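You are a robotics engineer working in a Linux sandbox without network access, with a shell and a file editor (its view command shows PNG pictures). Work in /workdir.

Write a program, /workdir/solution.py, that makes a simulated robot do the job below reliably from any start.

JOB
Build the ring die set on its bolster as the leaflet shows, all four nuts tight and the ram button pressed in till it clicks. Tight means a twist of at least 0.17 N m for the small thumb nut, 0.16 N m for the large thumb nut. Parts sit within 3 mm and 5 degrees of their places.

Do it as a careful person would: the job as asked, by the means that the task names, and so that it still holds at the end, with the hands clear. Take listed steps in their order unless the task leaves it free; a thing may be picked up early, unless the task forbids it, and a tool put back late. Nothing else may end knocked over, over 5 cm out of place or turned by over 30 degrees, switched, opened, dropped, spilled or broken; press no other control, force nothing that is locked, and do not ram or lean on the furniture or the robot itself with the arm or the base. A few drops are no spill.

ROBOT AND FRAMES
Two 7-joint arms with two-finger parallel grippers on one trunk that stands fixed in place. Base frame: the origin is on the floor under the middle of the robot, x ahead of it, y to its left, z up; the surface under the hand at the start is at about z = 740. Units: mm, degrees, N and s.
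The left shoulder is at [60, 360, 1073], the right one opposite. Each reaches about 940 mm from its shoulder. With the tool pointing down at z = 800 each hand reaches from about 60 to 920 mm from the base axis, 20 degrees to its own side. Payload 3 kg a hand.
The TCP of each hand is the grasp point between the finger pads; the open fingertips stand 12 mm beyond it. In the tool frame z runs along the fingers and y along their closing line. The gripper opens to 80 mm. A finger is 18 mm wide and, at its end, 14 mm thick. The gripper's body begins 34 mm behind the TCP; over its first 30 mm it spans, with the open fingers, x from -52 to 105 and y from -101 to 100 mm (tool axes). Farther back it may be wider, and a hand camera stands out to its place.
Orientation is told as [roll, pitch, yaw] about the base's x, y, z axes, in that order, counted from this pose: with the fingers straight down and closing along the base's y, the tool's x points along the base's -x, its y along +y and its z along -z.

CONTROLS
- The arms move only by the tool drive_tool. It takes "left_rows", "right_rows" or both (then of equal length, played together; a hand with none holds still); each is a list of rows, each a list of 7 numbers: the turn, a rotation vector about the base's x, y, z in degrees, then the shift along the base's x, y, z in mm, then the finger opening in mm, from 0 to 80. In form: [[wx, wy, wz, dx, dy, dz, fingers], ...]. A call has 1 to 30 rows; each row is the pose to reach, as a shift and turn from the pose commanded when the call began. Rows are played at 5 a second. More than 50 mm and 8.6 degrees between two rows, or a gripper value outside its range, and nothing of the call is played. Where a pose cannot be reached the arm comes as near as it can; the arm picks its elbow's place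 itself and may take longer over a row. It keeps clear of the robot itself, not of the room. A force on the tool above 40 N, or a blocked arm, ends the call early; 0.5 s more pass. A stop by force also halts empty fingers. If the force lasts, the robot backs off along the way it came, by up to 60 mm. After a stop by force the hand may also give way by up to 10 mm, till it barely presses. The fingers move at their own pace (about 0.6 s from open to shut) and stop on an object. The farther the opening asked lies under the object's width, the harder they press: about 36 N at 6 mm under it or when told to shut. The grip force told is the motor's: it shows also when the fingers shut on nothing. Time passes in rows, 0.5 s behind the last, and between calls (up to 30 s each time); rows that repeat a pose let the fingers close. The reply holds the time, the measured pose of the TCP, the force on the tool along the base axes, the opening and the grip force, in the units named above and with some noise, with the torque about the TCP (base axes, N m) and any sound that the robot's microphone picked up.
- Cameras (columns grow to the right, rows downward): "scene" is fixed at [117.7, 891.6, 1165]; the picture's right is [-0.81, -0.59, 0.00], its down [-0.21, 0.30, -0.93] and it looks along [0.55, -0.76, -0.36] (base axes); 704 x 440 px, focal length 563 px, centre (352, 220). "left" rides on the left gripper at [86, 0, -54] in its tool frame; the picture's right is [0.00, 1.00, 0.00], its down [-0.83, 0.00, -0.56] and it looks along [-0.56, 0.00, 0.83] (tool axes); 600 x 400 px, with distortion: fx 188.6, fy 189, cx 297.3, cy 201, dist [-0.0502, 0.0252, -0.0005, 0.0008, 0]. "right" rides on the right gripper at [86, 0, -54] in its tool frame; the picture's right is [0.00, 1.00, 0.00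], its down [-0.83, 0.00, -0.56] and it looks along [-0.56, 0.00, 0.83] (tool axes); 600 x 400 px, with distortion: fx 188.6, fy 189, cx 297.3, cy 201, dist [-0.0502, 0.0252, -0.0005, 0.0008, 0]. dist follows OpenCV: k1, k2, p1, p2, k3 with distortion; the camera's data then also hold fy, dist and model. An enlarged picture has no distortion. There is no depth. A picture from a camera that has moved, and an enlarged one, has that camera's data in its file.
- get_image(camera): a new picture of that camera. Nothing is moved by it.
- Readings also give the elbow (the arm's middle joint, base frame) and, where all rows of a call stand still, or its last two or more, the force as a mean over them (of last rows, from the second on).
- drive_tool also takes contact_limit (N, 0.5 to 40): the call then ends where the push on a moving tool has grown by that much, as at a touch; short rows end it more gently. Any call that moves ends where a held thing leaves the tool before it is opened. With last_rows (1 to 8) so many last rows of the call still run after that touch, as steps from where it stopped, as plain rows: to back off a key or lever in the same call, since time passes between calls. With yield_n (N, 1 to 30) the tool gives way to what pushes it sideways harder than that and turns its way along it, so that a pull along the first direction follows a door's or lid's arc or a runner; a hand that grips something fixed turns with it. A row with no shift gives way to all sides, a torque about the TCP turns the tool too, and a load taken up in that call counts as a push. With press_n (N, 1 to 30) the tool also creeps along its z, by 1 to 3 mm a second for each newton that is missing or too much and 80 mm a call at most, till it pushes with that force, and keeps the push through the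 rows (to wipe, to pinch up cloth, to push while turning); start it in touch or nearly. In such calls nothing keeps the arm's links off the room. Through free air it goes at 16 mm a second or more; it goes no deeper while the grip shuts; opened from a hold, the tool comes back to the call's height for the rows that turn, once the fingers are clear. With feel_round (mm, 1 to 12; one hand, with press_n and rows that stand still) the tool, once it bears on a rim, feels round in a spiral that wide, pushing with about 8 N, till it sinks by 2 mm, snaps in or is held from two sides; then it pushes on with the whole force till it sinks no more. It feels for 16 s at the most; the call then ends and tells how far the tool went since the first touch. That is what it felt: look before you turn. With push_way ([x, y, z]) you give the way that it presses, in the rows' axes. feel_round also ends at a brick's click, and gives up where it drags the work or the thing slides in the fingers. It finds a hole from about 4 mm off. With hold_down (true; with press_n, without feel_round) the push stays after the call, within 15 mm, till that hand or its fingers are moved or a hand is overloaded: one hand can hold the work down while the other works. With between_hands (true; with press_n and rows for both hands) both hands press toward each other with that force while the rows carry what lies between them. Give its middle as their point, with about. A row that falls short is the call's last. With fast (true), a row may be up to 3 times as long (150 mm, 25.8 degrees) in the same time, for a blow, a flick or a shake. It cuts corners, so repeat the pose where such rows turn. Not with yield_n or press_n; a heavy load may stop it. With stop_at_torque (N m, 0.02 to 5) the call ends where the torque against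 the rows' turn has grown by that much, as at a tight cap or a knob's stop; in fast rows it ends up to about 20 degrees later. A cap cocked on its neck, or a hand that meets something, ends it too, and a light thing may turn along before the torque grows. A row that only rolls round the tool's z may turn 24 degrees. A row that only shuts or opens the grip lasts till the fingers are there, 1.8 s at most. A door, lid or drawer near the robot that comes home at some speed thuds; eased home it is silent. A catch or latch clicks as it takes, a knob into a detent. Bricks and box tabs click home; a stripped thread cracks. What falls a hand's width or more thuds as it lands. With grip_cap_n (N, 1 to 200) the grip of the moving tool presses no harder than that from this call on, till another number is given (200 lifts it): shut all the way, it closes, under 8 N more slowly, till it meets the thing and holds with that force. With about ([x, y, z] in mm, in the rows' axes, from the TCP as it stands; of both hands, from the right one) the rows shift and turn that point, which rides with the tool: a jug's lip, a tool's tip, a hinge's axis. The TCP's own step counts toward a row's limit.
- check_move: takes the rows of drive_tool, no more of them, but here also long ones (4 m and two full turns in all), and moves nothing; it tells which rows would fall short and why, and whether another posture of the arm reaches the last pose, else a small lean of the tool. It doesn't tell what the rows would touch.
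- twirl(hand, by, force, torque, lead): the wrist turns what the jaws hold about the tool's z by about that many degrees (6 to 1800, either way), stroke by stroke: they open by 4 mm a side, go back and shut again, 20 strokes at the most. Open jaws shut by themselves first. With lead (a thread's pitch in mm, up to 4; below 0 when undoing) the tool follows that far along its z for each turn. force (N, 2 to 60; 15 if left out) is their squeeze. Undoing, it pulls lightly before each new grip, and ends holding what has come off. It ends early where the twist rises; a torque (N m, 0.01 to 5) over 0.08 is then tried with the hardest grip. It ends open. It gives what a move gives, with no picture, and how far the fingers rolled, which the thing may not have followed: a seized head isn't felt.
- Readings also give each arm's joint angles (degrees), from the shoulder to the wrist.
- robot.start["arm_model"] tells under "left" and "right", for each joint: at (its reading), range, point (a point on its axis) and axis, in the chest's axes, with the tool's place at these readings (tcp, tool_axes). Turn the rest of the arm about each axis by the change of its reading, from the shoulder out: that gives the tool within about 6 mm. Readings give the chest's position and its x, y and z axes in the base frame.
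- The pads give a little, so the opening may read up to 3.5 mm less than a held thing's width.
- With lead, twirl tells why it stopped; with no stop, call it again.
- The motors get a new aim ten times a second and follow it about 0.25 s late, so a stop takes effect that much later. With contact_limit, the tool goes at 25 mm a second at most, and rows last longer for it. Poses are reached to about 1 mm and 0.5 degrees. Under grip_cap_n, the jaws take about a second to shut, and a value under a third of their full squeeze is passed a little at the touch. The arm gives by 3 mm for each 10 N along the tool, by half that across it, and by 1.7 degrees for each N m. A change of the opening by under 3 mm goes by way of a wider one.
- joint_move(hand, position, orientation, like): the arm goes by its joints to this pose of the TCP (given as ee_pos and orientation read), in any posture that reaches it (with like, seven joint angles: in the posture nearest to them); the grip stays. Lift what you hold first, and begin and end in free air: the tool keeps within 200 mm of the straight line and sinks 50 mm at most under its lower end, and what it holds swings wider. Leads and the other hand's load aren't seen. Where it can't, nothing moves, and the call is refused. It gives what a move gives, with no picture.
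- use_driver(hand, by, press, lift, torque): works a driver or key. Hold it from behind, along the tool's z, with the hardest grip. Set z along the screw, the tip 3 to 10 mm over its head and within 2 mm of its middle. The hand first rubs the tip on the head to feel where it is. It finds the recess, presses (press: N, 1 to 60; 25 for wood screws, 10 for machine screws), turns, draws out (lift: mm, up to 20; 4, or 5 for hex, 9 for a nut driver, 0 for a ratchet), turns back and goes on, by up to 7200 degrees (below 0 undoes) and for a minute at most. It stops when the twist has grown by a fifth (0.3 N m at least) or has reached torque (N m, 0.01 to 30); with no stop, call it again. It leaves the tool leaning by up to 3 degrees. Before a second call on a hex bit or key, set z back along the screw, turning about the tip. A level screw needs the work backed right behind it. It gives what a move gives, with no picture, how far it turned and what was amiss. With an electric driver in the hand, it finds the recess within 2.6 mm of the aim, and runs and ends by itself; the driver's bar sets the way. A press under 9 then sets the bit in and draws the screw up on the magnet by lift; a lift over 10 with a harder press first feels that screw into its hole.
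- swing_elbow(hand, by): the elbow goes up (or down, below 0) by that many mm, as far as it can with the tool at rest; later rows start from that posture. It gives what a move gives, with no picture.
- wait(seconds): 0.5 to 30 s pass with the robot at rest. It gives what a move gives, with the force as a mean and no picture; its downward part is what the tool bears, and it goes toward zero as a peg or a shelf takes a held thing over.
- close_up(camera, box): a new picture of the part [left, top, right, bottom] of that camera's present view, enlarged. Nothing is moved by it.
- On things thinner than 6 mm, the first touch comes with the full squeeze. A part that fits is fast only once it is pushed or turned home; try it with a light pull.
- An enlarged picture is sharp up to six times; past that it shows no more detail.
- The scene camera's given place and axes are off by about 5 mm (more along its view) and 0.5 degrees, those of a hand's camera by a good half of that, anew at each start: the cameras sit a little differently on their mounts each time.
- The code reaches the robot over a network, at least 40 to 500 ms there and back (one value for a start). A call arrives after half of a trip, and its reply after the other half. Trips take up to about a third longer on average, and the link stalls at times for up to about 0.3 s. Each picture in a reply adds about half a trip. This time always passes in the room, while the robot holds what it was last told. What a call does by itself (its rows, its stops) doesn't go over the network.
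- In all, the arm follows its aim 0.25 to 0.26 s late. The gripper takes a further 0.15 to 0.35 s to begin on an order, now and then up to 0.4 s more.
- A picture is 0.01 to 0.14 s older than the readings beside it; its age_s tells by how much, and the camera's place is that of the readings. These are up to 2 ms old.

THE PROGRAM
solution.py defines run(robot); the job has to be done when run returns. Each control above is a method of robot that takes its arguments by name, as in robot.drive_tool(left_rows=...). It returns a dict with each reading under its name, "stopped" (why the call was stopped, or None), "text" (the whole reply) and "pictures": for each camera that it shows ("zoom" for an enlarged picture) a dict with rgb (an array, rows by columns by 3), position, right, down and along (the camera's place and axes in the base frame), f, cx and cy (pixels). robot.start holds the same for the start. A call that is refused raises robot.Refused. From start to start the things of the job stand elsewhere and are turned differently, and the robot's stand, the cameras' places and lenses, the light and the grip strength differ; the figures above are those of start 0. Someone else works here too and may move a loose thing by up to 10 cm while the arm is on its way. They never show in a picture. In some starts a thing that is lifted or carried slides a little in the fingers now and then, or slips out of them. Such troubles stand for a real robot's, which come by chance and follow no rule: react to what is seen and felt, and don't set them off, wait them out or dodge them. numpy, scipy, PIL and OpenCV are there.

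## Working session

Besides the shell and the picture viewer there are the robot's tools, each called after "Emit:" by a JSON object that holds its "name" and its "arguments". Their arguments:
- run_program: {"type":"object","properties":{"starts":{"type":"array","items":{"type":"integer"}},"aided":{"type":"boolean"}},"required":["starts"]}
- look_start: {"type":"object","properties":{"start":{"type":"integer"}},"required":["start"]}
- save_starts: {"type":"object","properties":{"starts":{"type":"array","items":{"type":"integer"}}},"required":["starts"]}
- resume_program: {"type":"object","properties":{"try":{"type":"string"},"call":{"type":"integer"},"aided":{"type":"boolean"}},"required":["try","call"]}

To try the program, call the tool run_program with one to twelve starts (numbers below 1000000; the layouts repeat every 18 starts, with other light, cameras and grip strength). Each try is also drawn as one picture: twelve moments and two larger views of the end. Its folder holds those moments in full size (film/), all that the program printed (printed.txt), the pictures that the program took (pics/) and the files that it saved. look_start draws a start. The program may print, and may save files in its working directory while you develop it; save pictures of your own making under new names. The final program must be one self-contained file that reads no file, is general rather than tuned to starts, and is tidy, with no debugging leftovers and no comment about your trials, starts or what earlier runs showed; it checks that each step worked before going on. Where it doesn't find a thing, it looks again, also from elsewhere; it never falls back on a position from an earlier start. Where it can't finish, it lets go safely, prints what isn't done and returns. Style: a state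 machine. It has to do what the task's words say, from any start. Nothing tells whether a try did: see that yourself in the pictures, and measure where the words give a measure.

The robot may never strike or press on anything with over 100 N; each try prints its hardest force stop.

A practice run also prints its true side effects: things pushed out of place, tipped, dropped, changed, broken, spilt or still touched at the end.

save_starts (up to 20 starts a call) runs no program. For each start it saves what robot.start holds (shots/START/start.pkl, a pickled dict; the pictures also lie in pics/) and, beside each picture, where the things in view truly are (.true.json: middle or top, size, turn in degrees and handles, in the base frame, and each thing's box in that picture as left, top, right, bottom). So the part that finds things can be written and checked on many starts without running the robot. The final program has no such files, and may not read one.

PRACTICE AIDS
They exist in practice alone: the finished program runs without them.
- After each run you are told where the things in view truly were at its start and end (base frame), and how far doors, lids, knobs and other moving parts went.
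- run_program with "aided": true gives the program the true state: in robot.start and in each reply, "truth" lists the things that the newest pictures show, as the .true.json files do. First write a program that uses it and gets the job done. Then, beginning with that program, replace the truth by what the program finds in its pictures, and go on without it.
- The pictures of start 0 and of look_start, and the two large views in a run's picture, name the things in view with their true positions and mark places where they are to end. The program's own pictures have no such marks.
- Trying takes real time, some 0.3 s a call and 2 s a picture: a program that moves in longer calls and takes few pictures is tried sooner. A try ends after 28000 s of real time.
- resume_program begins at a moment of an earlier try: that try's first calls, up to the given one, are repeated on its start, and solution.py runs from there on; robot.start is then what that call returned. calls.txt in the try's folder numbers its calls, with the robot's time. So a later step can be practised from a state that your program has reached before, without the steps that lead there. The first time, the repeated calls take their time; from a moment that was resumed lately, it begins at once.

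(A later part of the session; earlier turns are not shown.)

Emit:
{"name": "run_program", "arguments": {"starts": [360,361,362,363,364,365,366,367,368,371,373,377]}}

```text
start 360: the program ran to its end; ended at 3205 s after 1427 calls; force stops 0; side effects: none; picture: runs/022_start360/film.png
truly, at the start (base frame, mm): core rod middle [774.0, 157.0, 779.0], turned 131.0 degrees; pressure pad middle [585.0, -55.0, 745.0], turned -176.0 degrees; lower punch middle [550.0, 170.0, 765.0], turned 115.0 degrees; clamp strap middle [449.0, 154.0, 744.0], turned -10.0 degrees; die spring middle [725.0, -149.0, 761.0], turned 67.0 degrees; guide bush middle [642.0, -312.0, 748.0], turned -84.0 degrees; stop collar middle [797.0, 101.0, 757.0], turned -147.0 degrees; die spring middle [746.0, 5.0, 761.0], turned 35.0 degrees; guide bush middle [634.0, 1.0, 748.0], turned 70.0 degrees; stop collar middle [609.0, -209.0, 757.0], turned 107.0 degrees; die plate middle [663.0, 322.0, 746.0], turned 65.0 degrees; ring die middle [685.0, -73.0, 752.0], turned 17.0 degrees; top plate middle [540.0, 490.0, 745.0], turned -5.0 degrees; upper punch middle [787.0, -53.0, 764.0], turned -87.0 degrees; ram button middle [737.0, -255.0, 771.0], turned 169.0 degrees; small thumb nut middle [504.0, -71.0, 748.0], turned 63.0 degrees
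truly, at the end (base frame, mm): core rod middle [665.0, 135.0, 791.0], turned 164.0 degrees; pressure pad middle [665.0, 135.0, 765.0], turned -173.0 degrees; lower punch middle [665.0, 134.0, 795.0], turned 112.0 degrees; clamp strap middle [665.0, 134.0, 782.0], turned -90.0 degrees; die spring middle [665.0, 76.0, 781.0], turned 48.0 degrees; guide bush middle [665.0, 77.0, 810.0], turned -103.0 degrees; stop collar middle [797.0, 101.0, 757.0], turned -147.0 degrees; die spring middle [665.0, 194.0, 781.0], turned 7.0 degrees; guide bush middle [665.0, 193.0, 810.0], turned 69.0 degrees; stop collar middle [609.0, -209.0, 757.0], turned 107.0 degrees; die plate middle [665.0, 194.0, 781.0], turned -37.0 degrees; ring die middle [685.0, -73.0, 752.0], turned 17.0 degrees; top plate middle [540.0, 490.0, 745.0], turned -5.0 degrees; upper punch middle [787.0, -53.0, 764.0], turned -87.0 degrees; ram button middle [737.0, -255.0, 771.0], turned 169.0 degrees; small thumb nut middle [711.0, 135.0, 793.0], turned 31.0 degrees
The small thumb nut stands a twist of 0.21 N m.
The small thumb nut stands a twist of 0.23 N m.
The die plate slipped out of the fingers.
Cannot go on: the die plate is not to be seen
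Not done: die plate, ring die, stop collar, stop collar, top plate, large thumb nut, large thumb nut, upper punch, ram button.

start 361: the program ran to its end; ended at 1638 s after 522 calls; force stops 0; side effects: none; picture: runs/022_start361/film.png
truly, at the start (base frame, mm): core rod middle [465.0, -46.0, 779.0], turned 11.0 degrees; pressure pad middle [487.0, 7.0, 745.0], turned -92.0 degrees; lower punch middle [486.0, 94.0, 765.0], turned 149.0 degrees; clamp strap middle [676.0, 238.0, 744.0], turned -125.0 degrees; die spring middle [555.0, -170.0, 761.0], turned -16.0 degrees; guide bush middle [788.0, -168.0, 748.0], turned 67.0 degrees; stop collar middle [732.0, 36.0, 757.0], turned 44.0 degrees; die spring middle [678.0, -53.0, 761.0], turned 95.0 degrees; guide bush middle [405.0, -155.0, 748.0], turned 66.0 degrees; stop collar middle [425.0, 89.0, 757.0], turned -8.0 degrees; die plate middle [506.0, 235.0, 746.0], turned -16.0 degrees; ring die middle [684.0, -167.0, 752.0], turned 50.0 degrees; top plate middle [464.0, 492.0, 745.0], turned -73.0 degrees; upper punch middle [667.0, -103.0, 764.0], turned -2.0 degrees; ram button middle [622.0, -275.0, 771.0], turned -166.0 degrees; small thumb nut middle [779.0, -274.0, 748.0], turned -147.0 degrees
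truly, at the end (base frame, mm): core rod middle [615.0, 85.0, 792.0], turned 51.0 degrees; pressure pad middle [615.0, 85.0, 765.0], turned -57.0 degrees; lower punch middle [615.0, 85.0, 795.0], turned 151.0 degrees; clamp strap middle [615.0, 85.0, 782.0], turned -90.0 degrees; die spring middle [614.0, 26.0, 781.0], turned -16.0 degrees; guide bush middle [615.0, 143.0, 810.0], turned 71.0 degrees; stop collar middle [615.0, 143.0, 836.0], turned 44.0 degrees; die spring middle [615.0, 143.0, 781.0], turned 92.0 degrees; guide bush middle [615.0, 27.0, 810.0], turned 63.0 degrees; stop collar middle [615.0, 26.0, 836.0], turned -8.0 degrees; die plate middle [616.0, 85.0, 813.0], turned 90.0 degrees; ring die middle [615.0, 85.0, 819.0], turned 88.0 degrees; top plate middle [616.0, 85.0, 858.0], turned -90.0 degrees; upper punch middle [615.0, 86.0, 851.0], turned -5.0 degrees; ram button middle [615.0, 86.0, 878.0], turned -165.0 degrees; small thumb nut middle [661.0, 85.0, 793.0], turned -172.0 degrees
The small thumb nut stands a twist of 0.22 N m.
The small thumb nut stands a twist of 0.25 N m.
The large thumb nut stands a twist of 0.26 N m.
The large thumb nut stands a twist of 0.29 N m.
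The ring die set is built.

start 362: the program ran to its end; ended at 1659 s after 544 calls; force stops 0; side effects: none; picture: runs/022_start362/film.png
truly, at the start (base frame, mm): core rod middle [702.0, 109.0, 779.0], turned -39.0 degrees; pressure pad middle [401.0, -74.0, 745.0], turned 34.0 degrees; lower punch middle [673.0, -151.0, 765.0], turned -28.0 degrees; clamp strap middle [734.0, 227.0, 744.0], turned 49.0 degrees; die spring middle [789.0, -155.0, 761.0], turned -23.0 degrees; guide bush middle [868.0, -366.0, 748.0], turned -16.0 degrees; stop collar middle [538.0, -177.0, 757.0], turned -109.0 degrees; die spring middle [582.0, -291.0, 761.0], turned -70.0 degrees; guide bush middle [785.0, -69.0, 748.0], turned 25.0 degrees; stop collar middle [502.0, 61.0, 757.0], turned -112.0 degrees; die plate middle [417.0, 349.0, 746.0], turned -22.0 degrees; ring die middle [608.0, -202.0, 752.0], turned 38.0 degrees; top plate middle [711.0, 381.0, 745.0], turned -146.0 degrees; upper punch middle [532.0, -110.0, 764.0], turned 168.0 degrees; ram button middle [659.0, -293.0, 771.0], turned -167.0 degrees; small thumb nut middle [469.0, -57.0, 748.0], turned -127.0 degrees
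truly, at the end (base frame, mm): core rod middle [615.0, 85.0, 792.0], turned -14.0 degrees; pressure pad middle [614.0, 85.0, 765.0], turned 36.0 degrees; lower punch middle [615.0, 85.0, 795.0], turned 22.0 degrees; clamp strap middle [616.0, 85.0, 782.0], turned 90.0 degrees; die spring middle [615.0, 143.0, 781.0], turned -35.0 degrees; guide bush middle [615.0, 27.0, 810.0], turned -16.0 degrees; stop collar middle [615.0, 27.0, 836.0], turned -111.0 degrees; die spring middle [615.0, 27.0, 781.0], turned -72.0 degrees; guide bush middle [615.0, 143.0, 810.0], turned 38.0 degrees; stop collar middle [615.0, 143.0, 836.0], turned -114.0 degrees; die plate middle [615.0, 85.0, 813.0], turned -90.0 degrees; ring die middle [616.0, 84.0, 819.0], turned -2.0 degrees; top plate middle [615.0, 84.0, 858.0], turned 90.0 degrees; upper punch middle [616.0, 85.0, 851.0], turned 166.0 degrees; ram button middle [616.0, 85.0, 878.0], turned -165.0 degrees; small thumb nut middle [569.0, 85.0, 793.0], turned -156.0 degrees
The small thumb nut stands a twist of 0.21 N m.
The small thumb nut stands a twist of 0.21 N m.
The top plate slipped out of the fingers.
The large thumb nut stands a twist of 0.28 N m.
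The large thumb nut stands a twist of 0.27 N m.
The ring die set is built.

start 363: the program ran to its end; ended at 1418 s after 476 calls; force stops 0; side effects: none; picture: runs/022_start363/film.png
truly, at the start (base frame, mm): core rod middle [658.0, -432.0, 779.0], turned 157.0 degrees; pressure pad middle [695.0, -273.0, 745.0], turned 36.0 degrees; lower punch middle [435.0, -273.0, 765.0], turned 22.0 degrees; clamp strap middle [536.0, 235.0, 744.0], turned 92.0 degrees; die spring middle [520.0, 7.0, 761.0], turned -2.0 degrees; guide bush middle [397.0, 76.0, 748.0], turned 103.0 degrees; stop collar middle [535.0, -90.0, 757.0], turned 43.0 degrees; die spring middle [404.0, -151.0, 761.0], turned -10.0 degrees; guide bush middle [723.0, -201.0, 748.0], turned -47.0 degrees; stop collar middle [717.0, -88.0, 757.0], turned 105.0 degrees; die plate middle [736.0, 175.0, 746.0], turned 84.0 degrees; ring die middle [490.0, 95.0, 752.0], turned -60.0 degrees; top plate middle [739.0, 444.0, 745.0], turned 146.0 degrees; upper punch middle [791.0, -193.0, 764.0], turned 159.0 degrees; ram button middle [522.0, -239.0, 771.0], turned -143.0 degrees; small thumb nut middle [751.0, 3.0, 748.0], turned 130.0 degrees
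truly, at the end (base frame, mm): core rod middle [615.0, 84.0, 792.0], turned -154.0 degrees; pressure pad middle [615.0, 84.0, 765.0], turned 33.0 degrees; lower punch middle [615.0, 84.0, 795.0], turned 19.0 degrees; clamp strap middle [616.0, 85.0, 782.0], turned 90.0 degrees; die spring middle [615.0, 142.0, 781.0], turned 17.0 degrees; guide bush middle [615.0, 143.0, 810.0], turned 105.0 degrees; stop collar middle [615.0, 143.0, 836.0], turned 45.0 degrees; die spring middle [615.0, 26.0, 781.0], turned -8.0 degrees; guide bush middle [615.0, 27.0, 810.0], turned -47.0 degrees; stop collar middle [615.0, 27.0, 836.0], turned 125.0 degrees; die plate middle [616.0, 85.0, 813.0], turned 90.0 degrees; ring die middle [616.0, 84.0, 819.0], turned -73.0 degrees; top plate middle [616.0, 85.0, 858.0], turned 90.0 degrees; upper punch middle [616.0, 84.0, 851.0], turned 159.0 degrees; ram button middle [616.0, 84.0, 878.0], turned -143.0 degrees; small thumb nut middle [661.0, 85.0, 793.0], turned 78.0 degrees
The small thumb nut stands a twist of 0.21 N m.
The small thumb nut stands a twist of 0.22 N m.
The large thumb nut stands a twist of 0.21 N m.
The large thumb nut stands a twist of 0.28 N m.
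The ring die set is built.

start 364: the program ran to its end; ended at 2262 s after 877 calls; force stops 0; side effects: none; picture: runs/022_start364/film.png
truly, at the start (base frame, mm): core rod middle [502.0, -65.0, 779.0], turned 100.0 degrees; pressure pad middle [550.0, -231.0, 745.0], turned -122.0 degrees; lower punch middle [441.0, 51.0, 765.0], turned 159.0 degrees; clamp strap middle [654.0, 209.0, 744.0], turned 124.0 degrees; die spring middle [542.0, -126.0, 761.0], turned 139.0 degrees; guide bush middle [342.0, -74.0, 748.0], turned -42.0 degrees; stop collar middle [707.0, 72.0, 757.0], turned 99.0 degrees; die spring middle [768.0, -185.0, 761.0], turned -71.0 degrees; guide bush middle [659.0, -229.0, 748.0], turned 148.0 degrees; stop collar middle [851.0, -328.0, 757.0], turned -146.0 degrees; die plate middle [482.0, 268.0, 746.0], turned 165.0 degrees; ring die middle [522.0, 52.0, 752.0], turned 79.0 degrees; top plate middle [697.0, 425.0, 745.0], turned 90.0 degrees; upper punch middle [796.0, -236.0, 764.0], turned 12.0 degrees; ram button middle [550.0, -347.0, 771.0], turned 178.0 degrees; small thumb nut middle [616.0, -146.0, 748.0], turned -7.0 degrees
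truly, at the end (base frame, mm): core rod middle [615.0, 35.0, 792.0], turned 68.0 degrees; pressure pad middle [615.0, 35.0, 765.0], turned -124.0 degrees; lower punch middle [615.0, 35.0, 795.0], turned 155.0 degrees; clamp strap middle [616.0, 34.0, 782.0], turned 90.0 degrees; die spring middle [615.0, 93.0, 781.0], turned 154.0 degrees; stop collar middle [615.0, 93.0, 836.0], turned 96.0 degrees; die spring middle [615.0, -23.0, 781.0], turned -71.0 degrees; guide bush middle [615.0, -23.0, 810.0], turned 143.0 degrees; stop collar middle [615.0, -23.0, 836.0], turned -54.0 degrees; die plate middle [616.0, 35.0, 813.0], turned 90.0 degrees; ring die middle [615.0, 35.0, 819.0], turned 128.0 degrees; top plate middle [615.0, 35.0, 858.0], turned 90.0 degrees; upper punch middle [615.0, 35.0, 851.0], turned 66.0 degrees; ram button middle [615.0, 35.0, 878.0], turned -180.0 degrees; small thumb nut middle [661.0, 35.0, 793.0], turned -133.0 degrees; small thumb nut middle [569.0, 35.0, 793.0], turned 54.0 degrees
The small thumb nut slipped out of the fingers.
The small thumb nut stands a twist of 0.23 N m.
The small thumb nut stands a twist of 0.23 N m.
The stop collar slipped out of the fingers.
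The stop collar slipped out of the fingers.
The large thumb nut stands a twist of 0.26 N m.
The large thumb nut stands a twist of 0.22 N m.
The ring die set is built.

start 365: the program ran to its end; ended at 1815 s after 577 calls; force stops 1, the hardest at 55 N; side effects: none; picture: runs/022_start365/film.png
truly, at the start (base frame, mm): core rod middle [804.0, -344.0, 779.0], turned -79.0 degrees; pressure pad middle [534.0, -162.0, 745.0], turned 174.0 degrees; lower punch middle [587.0, -349.0, 765.0], turned -152.0 degrees; clamp strap middle [889.0, 294.0, 744.0], turned 144.0 degrees; die spring middle [643.0, -295.0, 761.0], turned -106.0 degrees; guide bush middle [474.0, -15.0, 748.0], turned 132.0 degrees; stop collar middle [682.0, -226.0, 757.0], turned -168.0 degrees; die spring middle [486.0, -258.0, 761.0], turned -51.0 degrees; guide bush middle [431.0, -348.0, 748.0], turned -21.0 degrees; stop collar middle [650.0, -158.0, 757.0], turned -101.0 degrees; die plate middle [655.0, 246.0, 746.0], turned -10.0 degrees; ring die middle [446.0, -174.0, 752.0], turned 11.0 degrees; top plate middle [610.0, 432.0, 745.0], turned -168.0 degrees; upper punch middle [620.0, -234.0, 764.0], turned -157.0 degrees; ram button middle [576.0, -439.0, 771.0], turned -161.0 degrees; small thumb nut middle [746.0, -18.0, 748.0], turned -144.0 degrees
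truly, at the end (base frame, mm): core rod middle [615.0, -15.0, 792.0], turned -29.0 degrees; pressure pad middle [615.0, -15.0, 765.0], turned -159.0 degrees; lower punch middle [616.0, -15.0, 795.0], turned -153.0 degrees; clamp strap middle [615.0, -15.0, 782.0], turned 90.0 degrees; die spring middle [615.0, -73.0, 781.0], turned -103.0 degrees; guide bush middle [615.0, 43.0, 810.0], turned 133.0 degrees; stop collar middle [615.0, -73.0, 836.0], turned -146.0 degrees; die spring middle [615.0, 43.0, 781.0], turned -59.0 degrees; guide bush middle [615.0, -73.0, 810.0], turned -19.0 degrees; stop collar middle [615.0, 42.0, 836.0], turned -95.0 degrees; die plate middle [615.0, -14.0, 813.0], turned -90.0 degrees; ring die middle [616.0, -15.0, 819.0], turned -29.0 degrees; top plate middle [615.0, -16.0, 858.0], turned 90.0 degrees; upper punch middle [616.0, -16.0, 851.0], turned -157.0 degrees; ram button middle [616.0, -16.0, 878.0], turned -162.0 degrees; small thumb nut middle [661.0, -15.0, 793.0], turned -17.0 degrees
The small thumb nut stands a twist of 0.22 N m.
The small thumb nut stands a twist of 0.24 N m.
The large thumb nut stands a twist of 0.26 N m.
The large thumb nut stands a twist of 0.23 N m.
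The ring die set is built.

start 366: the program ran to its end; ended at 1933 s after 741 calls; force stops 0; side effects: none; picture: runs/022_start366/film.png
truly, at the start (base frame, mm): core rod middle [721.0, -178.0, 779.0], turned 169.0 degrees; pressure pad middle [898.0, -174.0, 745.0], turned -39.0 degrees; lower punch middle [466.0, 128.0, 765.0], turned -151.0 degrees; clamp strap middle [663.0, 275.0, 744.0], turned -88.0 degrees; die spring middle [666.0, -51.0, 761.0], turned -65.0 degrees; guide bush middle [607.0, -116.0, 748.0], turned 5.0 degrees; stop collar middle [510.0, -69.0, 757.0], turned -43.0 degrees; die spring middle [732.0, 126.0, 761.0], turned -120.0 degrees; guide bush middle [750.0, -376.0, 748.0], turned -81.0 degrees; stop collar middle [550.0, -320.0, 757.0], turned 87.0 degrees; die plate middle [418.0, 269.0, 746.0], turned -114.0 degrees; ring die middle [656.0, -315.0, 752.0], turned -150.0 degrees; top plate middle [556.0, 443.0, 745.0], turned 0.0 degrees; upper punch middle [470.0, -277.0, 764.0], turned 58.0 degrees; ram button middle [582.0, -228.0, 771.0], turned -150.0 degrees; small thumb nut middle [457.0, -154.0, 748.0], turned -81.0 degrees
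truly, at the end (base frame, mm): core rod middle [615.0, 85.0, 792.0], turned -141.0 degrees; pressure pad middle [615.0, 85.0, 765.0], turned -51.0 degrees; lower punch middle [615.0, 85.0, 795.0], turned -153.0 degrees; clamp strap middle [616.0, 85.0, 782.0], turned -90.0 degrees; die spring middle [616.0, 28.0, 781.0], turned -68.0 degrees; guide bush middle [615.0, 143.0, 810.0], turned 4.0 degrees; stop collar middle [615.0, 143.0, 836.0], turned -46.0 degrees; die spring middle [615.0, 143.0, 781.0], turned -147.0 degrees; guide bush middle [615.0, 27.0, 810.0], turned -105.0 degrees; stop collar middle [615.0, 28.0, 836.0], turned 85.0 degrees; die plate middle [615.0, 86.0, 813.0], turned -90.0 degrees; ring die middle [615.0, 85.0, 819.0], turned 170.0 degrees; top plate middle [615.0, 84.0, 858.0], turned -90.0 degrees; upper punch middle [616.0, 85.0, 851.0], turned 58.0 degrees; ram button middle [616.0, 85.0, 878.0], turned -151.0 degrees; small thumb nut middle [569.0, 85.0, 793.0], turned -135.0 degrees
The small thumb nut stands a twist of 0.27 N m.
The small thumb nut stands a twist of 0.22 N m.
The large thumb nut stands a twist of 0.27 N m.
The large thumb nut stands a twist of 0.22 N m.
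The ring die set is built.

start 367: the program ran to its end; ended at 1636 s after 517 calls; force stops 0; side effects: none; picture: runs/022_start367/film.png
truly, at the start (base frame, mm): core rod middle [473.0, -127.0, 779.0], turned -112.0 degrees; pressure pad middle [798.0, -293.0, 745.0], turned 105.0 degrees; lower punch middle [741.0, -126.0, 765.0], turned 105.0 degrees; clamp strap middle [655.0, 178.0, 744.0], turned -94.0 degrees; die spring middle [578.0, -340.0, 761.0], turned -5.0 degrees; guide bush middle [690.0, -325.0, 748.0], turned -160.0 degrees; stop collar middle [556.0, -200.0, 757.0], turned 148.0 degrees; die spring middle [558.0, -102.0, 761.0], turned 176.0 degrees; guide bush middle [651.0, -94.0, 748.0], turned 176.0 degrees; stop collar middle [496.0, -61.0, 757.0], turned -144.0 degrees; die plate middle [620.0, 287.0, 746.0], turned -6.0 degrees; ring die middle [778.0, 30.0, 752.0], turned -73.0 degrees; top plate middle [888.0, 447.0, 745.0], turned 5.0 degrees; upper punch middle [636.0, -154.0, 764.0], turned 108.0 degrees; ram button middle [577.0, -397.0, 771.0], turned 177.0 degrees; small thumb nut middle [830.0, -239.0, 748.0], turned -2.0 degrees
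truly, at the end (base frame, mm): core rod middle [666.0, 35.0, 792.0], turned -71.0 degrees; pressure pad middle [665.0, 35.0, 765.0], turned 156.0 degrees; lower punch middle [666.0, 35.0, 795.0], turned 96.0 degrees; clamp strap middle [665.0, 35.0, 782.0], turned -90.0 degrees; die spring middle [665.0, -23.0, 781.0], turned -5.0 degrees; guide bush middle [665.0, -23.0, 810.0], turned 179.0 degrees; stop collar middle [666.0, -23.0, 836.0], turned 145.0 degrees; die spring middle [665.0, 93.0, 781.0], turned -164.0 degrees; guide bush middle [665.0, 93.0, 810.0], turned 176.0 degrees; stop collar middle [665.0, 92.0, 836.0], turned -141.0 degrees; die plate middle [666.0, 35.0, 813.0], turned -90.0 degrees; ring die middle [666.0, 35.0, 819.0], turned -61.0 degrees; top plate middle [666.0, 35.0, 858.0], turned -90.0 degrees; upper punch middle [666.0, 36.0, 851.0], turned 101.0 degrees; ram button middle [666.0, 36.0, 878.0], turned 180.0 degrees; small thumb nut middle [619.0, 35.0, 793.0], turned 16.0 degrees
The small thumb nut stands a twist of 0.21 N m.
The small thumb nut stands a twist of 0.23 N m.
The top plate slipped out of the fingers.
The large thumb nut stands a twist of 0.26 N m.
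The large thumb nut stands a twist of 0.21 N m.
The ring die set is built.

start 368: the program ran to its end; ended at 1542 s after 520 calls; force stops 0; side effects: none; picture: runs/022_start368/film.png
truly, at the start (base frame, mm): core rod middle [648.0, -219.0, 779.0], turned 37.0 degrees; pressure pad middle [489.0, -127.0, 745.0], turned 162.0 degrees; lower punch middle [420.0, -272.0, 765.0], turned -91.0 degrees; clamp strap middle [451.0, -40.0, 744.0], turned 87.0 degrees; die spring middle [870.0, -317.0, 761.0], turned 32.0 degrees; guide bush middle [739.0, -342.0, 748.0], turned -150.0 degrees; stop collar middle [486.0, -428.0, 757.0], turned 68.0 degrees; die spring middle [742.0, -187.0, 761.0], turned -32.0 degrees; guide bush middle [485.0, -220.0, 748.0], turned 139.0 degrees; stop collar middle [584.0, -339.0, 757.0], turned 159.0 degrees; die plate middle [843.0, 268.0, 746.0], turned 0.0 degrees; ring die middle [759.0, -22.0, 752.0], turned -150.0 degrees; top plate middle [532.0, 314.0, 745.0], turned 67.0 degrees; upper punch middle [770.0, -533.0, 764.0], turned 5.0 degrees; ram button middle [590.0, -540.0, 771.0], turned -169.0 degrees; small thumb nut middle [855.0, -414.0, 748.0], turned 168.0 degrees
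truly, at the end (base frame, mm): core rod middle [616.0, -115.0, 792.0], turned 9.0 degrees; pressure pad middle [616.0, -115.0, 765.0], turned 157.0 degrees; lower punch middle [616.0, -115.0, 795.0], turned -89.0 degrees; clamp strap middle [615.0, -115.0, 782.0], turned 90.0 degrees; die spring middle [615.0, -174.0, 781.0], turned 45.0 degrees; guide bush middle [615.0, -173.0, 810.0], turned -150.0 degrees; stop collar middle [615.0, -173.0, 836.0], turned 68.0 degrees; die spring middle [615.0, -56.0, 781.0], turned -26.0 degrees; guide bush middle [615.0, -57.0, 810.0], turned 137.0 degrees; stop collar middle [615.0, -57.0, 836.0], turned 166.0 degrees; die plate middle [615.0, -115.0, 813.0], turned -90.0 degrees; ring die middle [616.0, -115.0, 819.0], turned 168.0 degrees; top plate middle [616.0, -115.0, 858.0], turned -90.0 degrees; upper punch middle [616.0, -115.0, 851.0], turned 5.0 degrees; ram button middle [616.0, -115.0, 878.0], turned -170.0 degrees; small thumb nut middle [569.0, -115.0, 793.0], turned 115.0 degrees
The small thumb nut stands a twist of 0.22 N m.
The small thumb nut stands a twist of 0.25 N m.
The large thumb nut stands a twist of 0.26 N m.
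The large thumb nut stands a twist of 0.39 N m.
The ring die set is built.

start 371: the program ran to its end; ended at 1582 s after 530 calls; force stops 0; side effects: none; picture: runs/022_start371/film.png
truly, at the start (base frame, mm): core rod middle [372.0, -23.0, 779.0], turned 67.0 degrees; pressure pad middle [688.0, -264.0, 745.0], turned 172.0 degrees; lower punch middle [583.0, -53.0, 765.0], turned -35.0 degrees; clamp strap middle [752.0, 67.0, 744.0], turned -170.0 degrees; die spring middle [482.0, -347.0, 761.0], turned -179.0 degrees; guide bush middle [511.0, 154.0, 748.0], turned 107.0 degrees; stop collar middle [638.0, -152.0, 757.0], turned 62.0 degrees; die spring middle [642.0, -88.0, 761.0], turned 134.0 degrees; guide bush middle [857.0, -256.0, 748.0], turned 0.0 degrees; stop collar middle [382.0, -241.0, 757.0], turned 115.0 degrees; die plate middle [374.0, 198.0, 746.0], turned -161.0 degrees; ring die middle [735.0, -422.0, 752.0], turned 92.0 degrees; top plate middle [703.0, 254.0, 745.0], turned -25.0 degrees; upper punch middle [758.0, -192.0, 764.0], turned -67.0 degrees; ram button middle [552.0, -227.0, 771.0], turned 174.0 degrees; small thumb nut middle [781.0, -240.0, 748.0], turned -175.0 degrees
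truly, at the end (base frame, mm): pressure pad middle [615.0, 84.0, 765.0], turned -138.0 degrees; lower punch middle [615.0, 84.0, 795.0], turned -37.0 degrees; clamp strap middle [616.0, 84.0, 782.0], turned -90.0 degrees; die spring middle [615.0, 27.0, 781.0], turned -180.0 degrees; guide bush middle [615.0, 143.0, 810.0], turned 105.0 degrees; stop collar middle [615.0, 143.0, 836.0], turned 62.0 degrees; die spring middle [615.0, 142.0, 781.0], turned 130.0 degrees; guide bush middle [615.0, 27.0, 810.0], turned 1.0 degrees; stop collar middle [615.0, 26.0, 836.0], turned 112.0 degrees; die plate middle [616.0, 85.0, 813.0], turned -90.0 degrees; ring die middle [616.0, 84.0, 819.0], turned 51.0 degrees; top plate middle [616.0, 84.0, 858.0], turned -90.0 degrees; upper punch middle [616.0, 84.0, 851.0], turned -74.0 degrees; ram button middle [616.0, 84.0, 878.0], turned 173.0 degrees; small thumb nut middle [661.0, 85.0, 793.0], turned -137.0 degrees; small thumb nut middle [569.0, 85.0, 793.0], turned 23.0 degrees
The small thumb nut stands a twist of 0.22 N m.
The small thumb nut stands a twist of 0.22 N m.
The large thumb nut stands a twist of 0.38 N m.
The large thumb nut stands a twist of 0.33 N m.
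The ring die set is built.

start 373: the program ran to its end; ended at 1763 s after 585 calls; force stops 0; side effects: none; picture: runs/022_start373/film.png
truly, at the start (base frame, mm): core rod middle [916.0, -220.0, 779.0], turned -19.0 degrees; pressure pad middle [489.0, 100.0, 745.0], turned -164.0 degrees; lower punch middle [707.0, -25.0, 765.0], turned -64.0 degrees; clamp strap middle [507.0, 209.0, 744.0], turned -170.0 degrees; die spring middle [861.0, -159.0, 761.0], turned 74.0 degrees; guide bush middle [610.0, 218.0, 748.0], turned -42.0 degrees; stop collar middle [841.0, 28.0, 757.0], turned 157.0 degrees; die spring middle [767.0, 9.0, 761.0], turned -131.0 degrees; guide bush middle [572.0, -252.0, 748.0], turned 15.0 degrees; stop collar middle [638.0, 0.0, 757.0], turned 49.0 degrees; die plate middle [781.0, 415.0, 746.0], turned 16.0 degrees; ring die middle [481.0, -192.0, 752.0], turned 128.0 degrees; top plate middle [567.0, 523.0, 745.0], turned 99.0 degrees; upper punch middle [696.0, -209.0, 764.0], turned 173.0 degrees; ram button middle [794.0, -278.0, 771.0], turned -179.0 degrees; small thumb nut middle [553.0, -52.0, 748.0], turned 2.0 degrees
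truly, at the end (base frame, mm): core rod middle [715.0, 135.0, 792.0], turned 25.0 degrees; pressure pad middle [715.0, 134.0, 765.0], turned -151.0 degrees; lower punch middle [715.0, 135.0, 795.0], turned -58.0 degrees; clamp strap middle [716.0, 135.0, 782.0], turned -90.0 degrees; die spring middle [715.0, 77.0, 781.0], turned 35.0 degrees; guide bush middle [715.0, 192.0, 810.0], turned -22.0 degrees; stop collar middle [715.0, 76.0, 836.0], turned 156.0 degrees; die spring middle [715.0, 193.0, 781.0], turned -147.0 degrees; guide bush middle [715.0, 76.0, 810.0], turned 35.0 degrees; stop collar middle [715.0, 193.0, 836.0], turned 68.0 degrees; die plate middle [715.0, 134.0, 813.0], turned -90.0 degrees; ring die middle [715.0, 135.0, 819.0], turned 168.0 degrees; top plate middle [715.0, 135.0, 858.0], turned 90.0 degrees; upper punch middle [716.0, 135.0, 851.0], turned 173.0 degrees; ram button middle [716.0, 135.0, 878.0], turned -180.0 degrees; small thumb nut middle [669.0, 135.0, 793.0], turned -13.0 degrees
The small thumb nut stands a twist of 0.23 N m.
The small thumb nut stands a twist of 0.21 N m.
The large thumb nut stands a twist of 0.23 N m.
The large thumb nut stands a twist of 0.27 N m.
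The ring die set is built.

start 377: the program ran to its end; ended at 1793 s after 615 calls; force stops 0; side effects: none; picture: runs/022_start377/film.png
truly, at the start (base frame, mm): core rod middle [959.0, -308.0, 779.0], turned 144.0 degrees; pressure pad middle [801.0, 81.0, 745.0], turned -94.0 degrees; lower punch middle [801.0, -24.0, 765.0], turned 126.0 degrees; clamp strap middle [828.0, 402.0, 744.0], turned -71.0 degrees; die spring middle [440.0, -398.0, 761.0], turned 143.0 degrees; guide bush middle [674.0, -103.0, 748.0], turned 173.0 degrees; stop collar middle [416.0, -66.0, 757.0], turned -69.0 degrees; die spring middle [477.0, -190.0, 761.0], turned -34.0 degrees; guide bush middle [488.0, -50.0, 748.0], turned 60.0 degrees; stop collar middle [722.0, -395.0, 757.0], turned -7.0 degrees; die plate middle [439.0, 123.0, 746.0], turned 67.0 degrees; ring die middle [746.0, -460.0, 752.0], turned -118.0 degrees; top plate middle [590.0, 338.0, 745.0], turned -163.0 degrees; upper punch middle [747.0, -176.0, 764.0], turned 64.0 degrees; ram button middle [732.0, -260.0, 771.0], turned 175.0 degrees; small thumb nut middle [733.0, -339.0, 748.0], turned -59.0 degrees
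truly, at the end (base frame, mm): core rod middle [665.0, 35.0, 792.0], turned -173.0 degrees; pressure pad middle [665.0, 35.0, 765.0], turned -114.0 degrees; lower punch middle [665.0, 35.0, 795.0], turned 84.0 degrees; clamp strap middle [666.0, 35.0, 782.0], turned -90.0 degrees; die spring middle [665.0, -22.0, 781.0], turned 139.0 degrees; guide bush middle [665.0, 93.0, 810.0], turned -176.0 degrees; stop collar middle [665.0, 93.0, 836.0], turned -71.0 degrees; die spring middle [665.0, 93.0, 781.0], turned -53.0 degrees; guide bush middle [665.0, -23.0, 810.0], turned 58.0 degrees; stop collar middle [665.0, -23.0, 836.0], turned -9.0 degrees; die plate middle [666.0, 35.0, 813.0], turned 90.0 degrees; ring die middle [665.0, 36.0, 819.0], turned -157.0 degrees; top plate middle [665.0, 36.0, 858.0], turned 90.0 degrees; upper punch middle [666.0, 36.0, 851.0], turned 65.0 degrees; ram button middle [666.0, 36.0, 878.0], turned 177.0 degrees; small thumb nut middle [619.0, 35.0, 793.0], turned -128.0 degrees
The small thumb nut stands a twist of 0.21 N m.
The small thumb nut stands a twist of 0.24 N m.
The large thumb nut stands a twist of 0.24 N m.
The large thumb nut stands a twist of 0.24 N m.
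The ring die set is built.
```

```bash
cd /workdir/runs; grep -n -A400 "== die plate" 022_start360/log.txt | cut -c1-220 | head -60; echo; grep -hE "STOP|TRAVEL|SHORT|UNWOUND|STUCK|RETAKE|CHECK AGAIN|GONE|unconf|REVERSED|cocked|felt|SLID" 022_start3{61,62,63,64,65,66,67,68,71,73,77}/log.txt -H | cut -c1-260
```

```text
351:== die plate [662.5 322.3] tilt 0 t 2841.1
352-at right [659.9 -542.1 1065.4] [5.8 15.4 -25.1 100.7 7.0 65.7 -21.2]
353-at left [661.8 315.4 814.7] [1.2 31.8 3.0 115.1 -2.5 33.1 70.4]
354-hover left direct True cost 2.45 yaw 64.75 lean 0 score 0.82 [0.20 -0.43 -0.00] room [25.0 25.0]
355-gripped 54.1 54 F [-0.28 0.02 0.65] miss [-0.24 -0.24 0.50]
356-in hand 0.9 [0.19 -0.31 -0.25] 0.25
357-SLIP die plate [664.1 188.5 927.3] 187.3
358-at left [675.3 180.7 913.1] [-5.1 28.5 23.3 106.0 -14.7 48.4 -14.2]
359-at left [649.9 188.9 910.8] [-28.8 32.8 48.7 111.4 -32.0 50.0 -143.4]
360-SEARCH [664.1 188.5] 65 2 ['die plate']
361-unconfirmed left [493.4 188.7 932.2] yaw 0 lean [0.00 -30.0 0.00] 29 [-28.8 32.8 48.7 111.4 -32.0 50.0 -143.4] left hand would fall short: row 28, 29 (row 28: joint 7 at its end (1 is at the shoulder); short by 3.0 m
362-unconfirmed left [503.7 130.3 932.2] yaw 20 lean [10.3 -28.2 0.00] 30 [-28.8 32.8 48.7 111.4 -32.0 50.0 -143.4] left hand would fall short: row 26, 27, 28, 29, 30 (row 26: joint 7 at its end (1 is at the shoulder); s
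363-at left [700.7 398.3 881.2] [-49.4 51.6 45.2 91.6 8.3 66.2 -115.9]
364-at left [493.2 187.9 932.6] [-29.6 -4.9 44.2 152.8 -67.3 4.3 81.5]
365-at left [557.4 4.1 882.6] [83.0 42.0 -42.2 104.9 -19.5 56.9 118.5]
366-SEARCH [664.1 188.5] 200 3 ['die plate'] die plate [873.3 360.9 753.0] 0 0.34 die plate [576.1 -34.0 746.0] 0 0.19
367-at left [866.6 350.3 914.5] [18.2 59.5 -27.5 56.4 11.5 61.0 59.6]
368-at left [862.2 365.0 914.7] [1.1 49.5 -3.2 70.7 10.7 46.3 -27.2]
369-SEARCH [873.3 360.9] 65 2 ['die plate']
370-at left [588.0 -38.0 908.1] [38.2 30.0 -1.3 101.2 0.90 48.7 16.5]
371-at left [563.3 -38.9 907.8] [18.0 29.1 22.4 105.6 -14.4 48.1 -112.5]
372-SEARCH [576.1 -34.0] 65 2 ['die plate']
373-at left [440.4 499.8 1066.2] [-19.4 -24.5 -0.80 144.6 -0.20 60.1 -20.0]
374-at left [438.7 300.9 1066.3] [-7.3 -29.8 15.0 148.0 8.7 61.3 1.6]
375-at left [439.9 100.1 1064.4] [0.20 -17.1 32.5 135.3 10.5 59.8 26.2]
376-at left [590.2 101.0 1067.3] [-3.5 8.6 31.0 109.6 -5.0 63.2 29.6]
377-at left [590.7 299.6 1065.6] [-14.1 -2.0 20.4 121.6 0.80 60.4 6.0]
378-at left [589.0 498.5 1064.8] [-23.3 0.30 8.6 119.1 -0.10 60.7 -14.5]
379-at left [758.8 500.2 1066.6] [-22.4 27.3 13.7 83.4 -5.8 64.3 -8.3]
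380-at left [759.9 299.4 1066.7] [-8.5 25.3 16.7 86.7 -8.7 63.2 9.9]
381-at left [761.8 97.9 1065.9] [8.8 36.3 17.9 69.7 -13.7 70.3 26.9]
382-at left [659.1 540.5 1066.1] [-26.2 13.7 10.4 101.5 -3.0 64.7 -15.1]
383-at right [439.1 -502.0 1064.9] [3.4 -26.4 -22.4 144.5 -11.3 60.9 -11.1]
384-at right [440.6 -300.5 1065.7] [14.9 -28.3 -5.6 147.7 -3.0 60.8 11.6]
385-at right [439.8 -101.4 1068.1] [23.6 -14.9 10.0 135.2 3.1 59.7 31.9]
386-at right [589.2 -102.3 1065.9] [19.4 7.4 6.8 109.9 -0.80 63.0 26.8]
387-at right [590.8 -303.8 1066.0] [8.6 -1.9 -2.5 121.5 0.00 60.7 6.3]
388-at right [591.8 -501.5 1065.1] [-2.0 1.0 -13.0 118.2 0.20 61.1 -14.8]
389-at right [760.2 -501.0 1065.4] [-3.3 27.4 -10.6 83.0 6.9 64.5 -15.0]
390-at right [761.2 -300.0 1066.3] [10.1 24.9 -6.3 86.5 2.5 63.0 3.7]
391-at right [761.3 -100.7 1065.6] [24.1 34.8 -4.8 70.6 0.80 69.1 20.3]
392-SEARCH [664.9 134.8] inf 18 ['die plate'] die plate [385.5 -506.8 746.0] 0 0.28 die plate [384.8 -589.3 746.0] 0 0.18
393-at right [399.9 -507.4 854.0] [0.50 -2.3 -24.6 161.7 -3.2 20.3 -21.1]
394-at right [374.7 -498.5 853.1] [8.4 -6.6 -35.3 166.3 -12.0 19.2 -155.2]
395-SEARCH [385.5 -506.8] 65 2 ['die plate']
396-at right [378.1 -579.6 853.0] [5.6 0.20 -40.2 158.8 0.10 21.0 -154.6]
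397-at right [397.7 -589.7 852.7] [14.2 4.6 -46.7 154.6 9.0 22.6 -40.6]
398-SEARCH [384.8 -589.3] 65 2 ['die plate']
399-at right [659.5 -541.5 1065.9] [19.7 17.7 -40.9 100.9 12.8 66.1 -25.0]
400-at left [439.1 500.6 1066.3] [-27.9 -24.9 7.1 144.7 3.4 60.1 6.9]
401-at left [440.2 300.4 1065.7] [-16.7 -31.0 23.8 147.5 13.6 62.1 27.5]
402-at left [440.3 100.0 1065.1] [-12.2 -20.1 43.7 135.0 15.8 60.9 51.8]
403-at left [590.1 101.0 1065.6] [-16.6 10.3 45.1 109.8 -8.2 63.1 61.6]
404-at left [591.8 299.5 1066.4] [-28.0 -2.2 34.1 121.5 1.5 60.4 35.3]
405-at left [589.8 498.8 1066.6] [-36.2 0.30 21.5 118.8 -0.10 60.9 15.3]
406-at left [759.5 499.9 1066.0] [-31.0 28.8 24.9 83.2 -11.8 64.8 25.0]
407-at left [760.6 301.4 1065.1] [-18.5 27.4 29.2 86.5 -15.2 63.9 43.3]
408-at left [759.9 99.7 1066.6] [1.8 37.4 28.2 70.4 -20.2 71.0 60.0]
409-at left [661.3 539.1 1066.3] [-41.6 15.5 27.7 101.0 -7.6 65.3 -11.5]
410-at right [439.7 -500.2 1064.6] [19.0 -30.6 -36.4 144.2 -19.8 62.7 -34.0]

022_start361/log.txt:felt stopped in row 3 (right hand): it sank and bears again, or is held from two sides; the commanded pose is now the measured one off [-0.26 -0.03 5.9] F [-0.14 0.34 6.4]
022_start361/log.txt:felt stopped in row 3 (left hand): it sank and bears again, or is held from two sides; the commanded pose is now the measured one off [1.4 0.70 -1.1] F [0.09 0.18 5.1]
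022_start362/log.txt:felt stopped in row 3 (right hand): it sank and bears again, or is held from two sides; the commanded pose is now the measured one off [-0.32 -0.30 5.8] F [0.52 -0.94 6.7]
022_start362/log.txt:SLID [0.07 -0.04 3.9] -0.46
022_start362/log.txt:felt stopped in row 3 (right hand): it sank and bears again, or is held from two sides; the commanded pose is now the measured one off [-0.34 -0.69 -2.2] F [-0.29 -0.13 4.8]
022_start362/log.txt:felt stopped in row 3 (left hand): it sank and bears again, or is held from two sides; the commanded pose is now the measured one off [1.1 -1.3 -0.90] F [-0.76 0.25 4.0]
022_start363/log.txt:SLID [-1.3 -0.15 -0.40] -6.35
022_start364/log.txt:SLID [-0.07 -0.05 2.9] 0.82
022_start364/log.txt:RETAKE 46.69
022_start364/log.txt:unconfirmed left [706.4 72.8 776.4] yaw 15 lean [-5.2 19.3 0.00] 14 [-20.9 13.7 4.5 101.2 -1.1 65.1 -16.1] left hand would fall short: row 12, 13, 14 (row 12: the arm would meet the other arm; short by 22.0 mm and 1.0 degrees; no clear pos
022_start364/log.txt:unconfirmed left [706.7 73.1 776.4] yaw 15 lean [-5.2 19.3 0.00] 14 [-20.9 13.7 4.5 101.2 -1.1 65.1 -16.1] left hand would fall short: row 11, 12, 13, 14 (row 11: the arm would meet the other arm; short by 32.0 mm and 2.0 degrees; no clear
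022_start364/log.txt:GONE upper punch [795.7 -235.8 740.0]
022_start364/log.txt:unconfirmed left [584.4 -188.9 756.3] yaw -81.25 lean [-19.8 -3.0 0.00] 20 [-5.5 14.2 -12.4 101.0 3.4 65.1 -19.0] left hand would fall short: row 17, 18, 19, 20 (row 17: the arm would meet the other arm; short by 12.0 mm and 1.0 degrees; n
022_start365/log.txt:TRAVEL time: 295.7 | left_ee_pos: [604.8, 9.3, 893.5] | left_orientation: [-2.0, 1.5, -176.9] | left_ft_force: [-1.1, 1.1, -1.4] | left_moment: [0.05, 0.02, 0.04] | left_finger_gap: 33.7 | left_finger_force: 35.5 | left_joint angles: [2.8,
022_start365/log.txt:SLID [0.35 0.11 0.89] -0.22
022_start365/log.txt:felt stopped in row 3 (left hand): it sank and bears again, or is held from two sides; the commanded pose is now the measured one off [0.29 -0.22 0.00] F [-2.9 1.1 1.3]
022_start365/log.txt:felt None off [-0.27 -1.0 33.4] F [1.4 0.15 7.2]
022_start365/log.txt:felt None off [-3.1 0.89 32.9] F [0.77 0.86 7.1]
022_start365/log.txt:felt None off [-1.9 -0.66 31.5] F [1.1 -0.40 7.1]
022_start365/log.txt:felt None off [-1.9 -3.8 31.3] F [0.48 1.2 7.2]
022_start365/log.txt:STUCK
022_start365/log.txt:unconfirmed left [471.2 -20.3 756.4] yaw 0.06 lean [-0.03 25.0 0.00] 17 [-4.0 14.6 -14.1 100.9 4.0 65.0 -19.2] left hand would fall short: row 14, 15, 16, 17 (row 14: the arm would meet the other arm; short by 31.0 mm and 1.0 degrees; no c
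022_start365/log.txt:UNWOUND left [-21.1 13.9 4.9 101.0 -1.4 65.2 -15.5] [660.1 540.1 1066.1] time: 1695.0 | left_ee_pos: [660.1, 540.1, 1066.1] | left_orientation: [0.1, 0.1, 0.2] | left_ft_force: [1.0, 1.0, 0.7] | left_moment: [-0.02, 0.01, 0.01] | lef
022_start365/log.txt:felt stopped in row 3 (right hand): it sank and bears again, or is held from two sides; the commanded pose is now the measured one off [0.34 -0.11 0.19] F [-3.1 0.32 5.5]
022_start366/log.txt:SHORT [-2.2 6.4 -1.9] 0.28 [-11.8 26.3 0.90 84.3 0.80 63.7 -11.2]
022_start366/log.txt:RETAKE 45.56
022_start366/log.txt:felt stopped in row 3 (left hand): it sank and bears again, or is held from two sides; the commanded pose is now the measured one off [-0.56 -0.83 -2.2] F [-0.95 -0.29 5.7]
022_start366/log.txt:SLID [-1.2 0.11 -0.42] -6.27
022_start367/log.txt:felt stopped in row 3 (right hand): it sank and bears again, or is held from two sides; the commanded pose is now the measured one off [-0.37 -0.28 6.3] F [-1.4 -1.6 5.4]
022_start367/log.txt:SLID [-1.5 0.05 -0.19] -6.32
022_start367/log.txt:felt stopped in row 3 (left hand): it sank and bears again, or is held from two sides; the commanded pose is now the measured one off [-0.81 0.53 7.8] F [0.87 0.37 6.0]
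022_start368/log.txt:SLID [-1.1 0.02 0.93] -4.81
022_start371/log.txt:felt None off [2.7 -5.9 40.8] F [-0.39 0.11 5.7]
022_start371/log.txt:STUCK
022_start371/log.txt:SLID [-0.13 0.04 -1.2] 2.24
022_start371/log.txt:felt stopped in row 3 (right hand): it sank and bears again, or is held from two sides; the commanded pose is now the measured one off [2.6 -0.59 3.4] F [-0.50 -0.17 5.0]
022_start373/log.txt:unconfirmed right [679.1 134.8 792.0] yaw 179.95 lean [0.00 -0.00 0.00] 25 [16.6 16.8 -37.2 101.0 11.1 65.7 -24.0] right hand would fall short: row 20, 21, 22, 23, 24, 25 (row 20: the arm would meet the other arm; short by 32.0 mm and 8.0 
022_start373/log.txt:GRIP STOP time: 1069.8 | left_ee_pos: [775.8, 413.4, 764.1] | left_orientation: [-0.1, 0.0, 15.5] | left_ft_force: [0.3, 0.4, 0.5] | left_moment: [-0.05, 0.0, 0.04] | left_finger_gap: 63.8 | left_finger_force: 0.0 | left_joint angles: [-0.
022_start373/log.txt:SLID [0.03 0.09 5.9] 1.44
022_start373/log.txt:unconfirmed left [581.3 -238.0 791.0] yaw 0.2 lean [0.00 -0.00 0.00] 21 [-7.4 14.0 -10.3 101.1 2.9 65.2 -18.8] left hand would fall short: row 17, 18, 19, 20, 21 (row 17: the arm would meet the other arm; short by 33.0 mm and 0.0 degrees; 
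022_start373/log.txt:unconfirmed left [581.0 -238.4 763.0] yaw 0 lean [0.00 -0.00 0.00] 21 [-11.4 13.9 -5.9 101.1 1.7 65.1 -17.9] left hand would fall short: row 17, 18, 19, 20, 21 (row 17: the arm would meet the other arm; short by 33.0 mm and 0.0 degrees; no
022_start377/log.txt:unconfirmed left [800.6 81.8 754.5] yaw -30 lean [0.00 -0.00 0.00] 15 [-15.7 13.8 -1.2 101.3 0.30 65.0 -17.0] left hand would fall short: row 12, 13, 14, 15 (row 12: the arm would meet the other arm; short by 11.0 mm and 1.0 degrees; no cl
022_start377/log.txt:unconfirmed right [801.1 -23.1 787.4] yaw 22.5 lean [3.8 -9.2 0.00] 15 [43.1 34.5 -73.4 99.2 34.8 73.2 -38.8] right hand would fall short: row 13, 14, 15 (row 13: the arm would meet the other arm; short by 23.0 mm and 1.0 degrees; no clear
022_start377/log.txt:felt stopped in row 3 (right hand): it sank and bears again, or is held from two sides; the commanded pose is now the measured one off [-0.34 -0.48 5.7] F [-1.1 -2.0 5.0]
022_start377/log.txt:SLID [-1.5 -0.12 0.07] -5.69
022_start377/log.txt:felt stopped in row 3 (left hand): it sank and bears again, or is held from two sides; the commanded pose is now the measured one off [0.70 -0.71 -0.10] F [-1.2 -1.9 0.94]
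```

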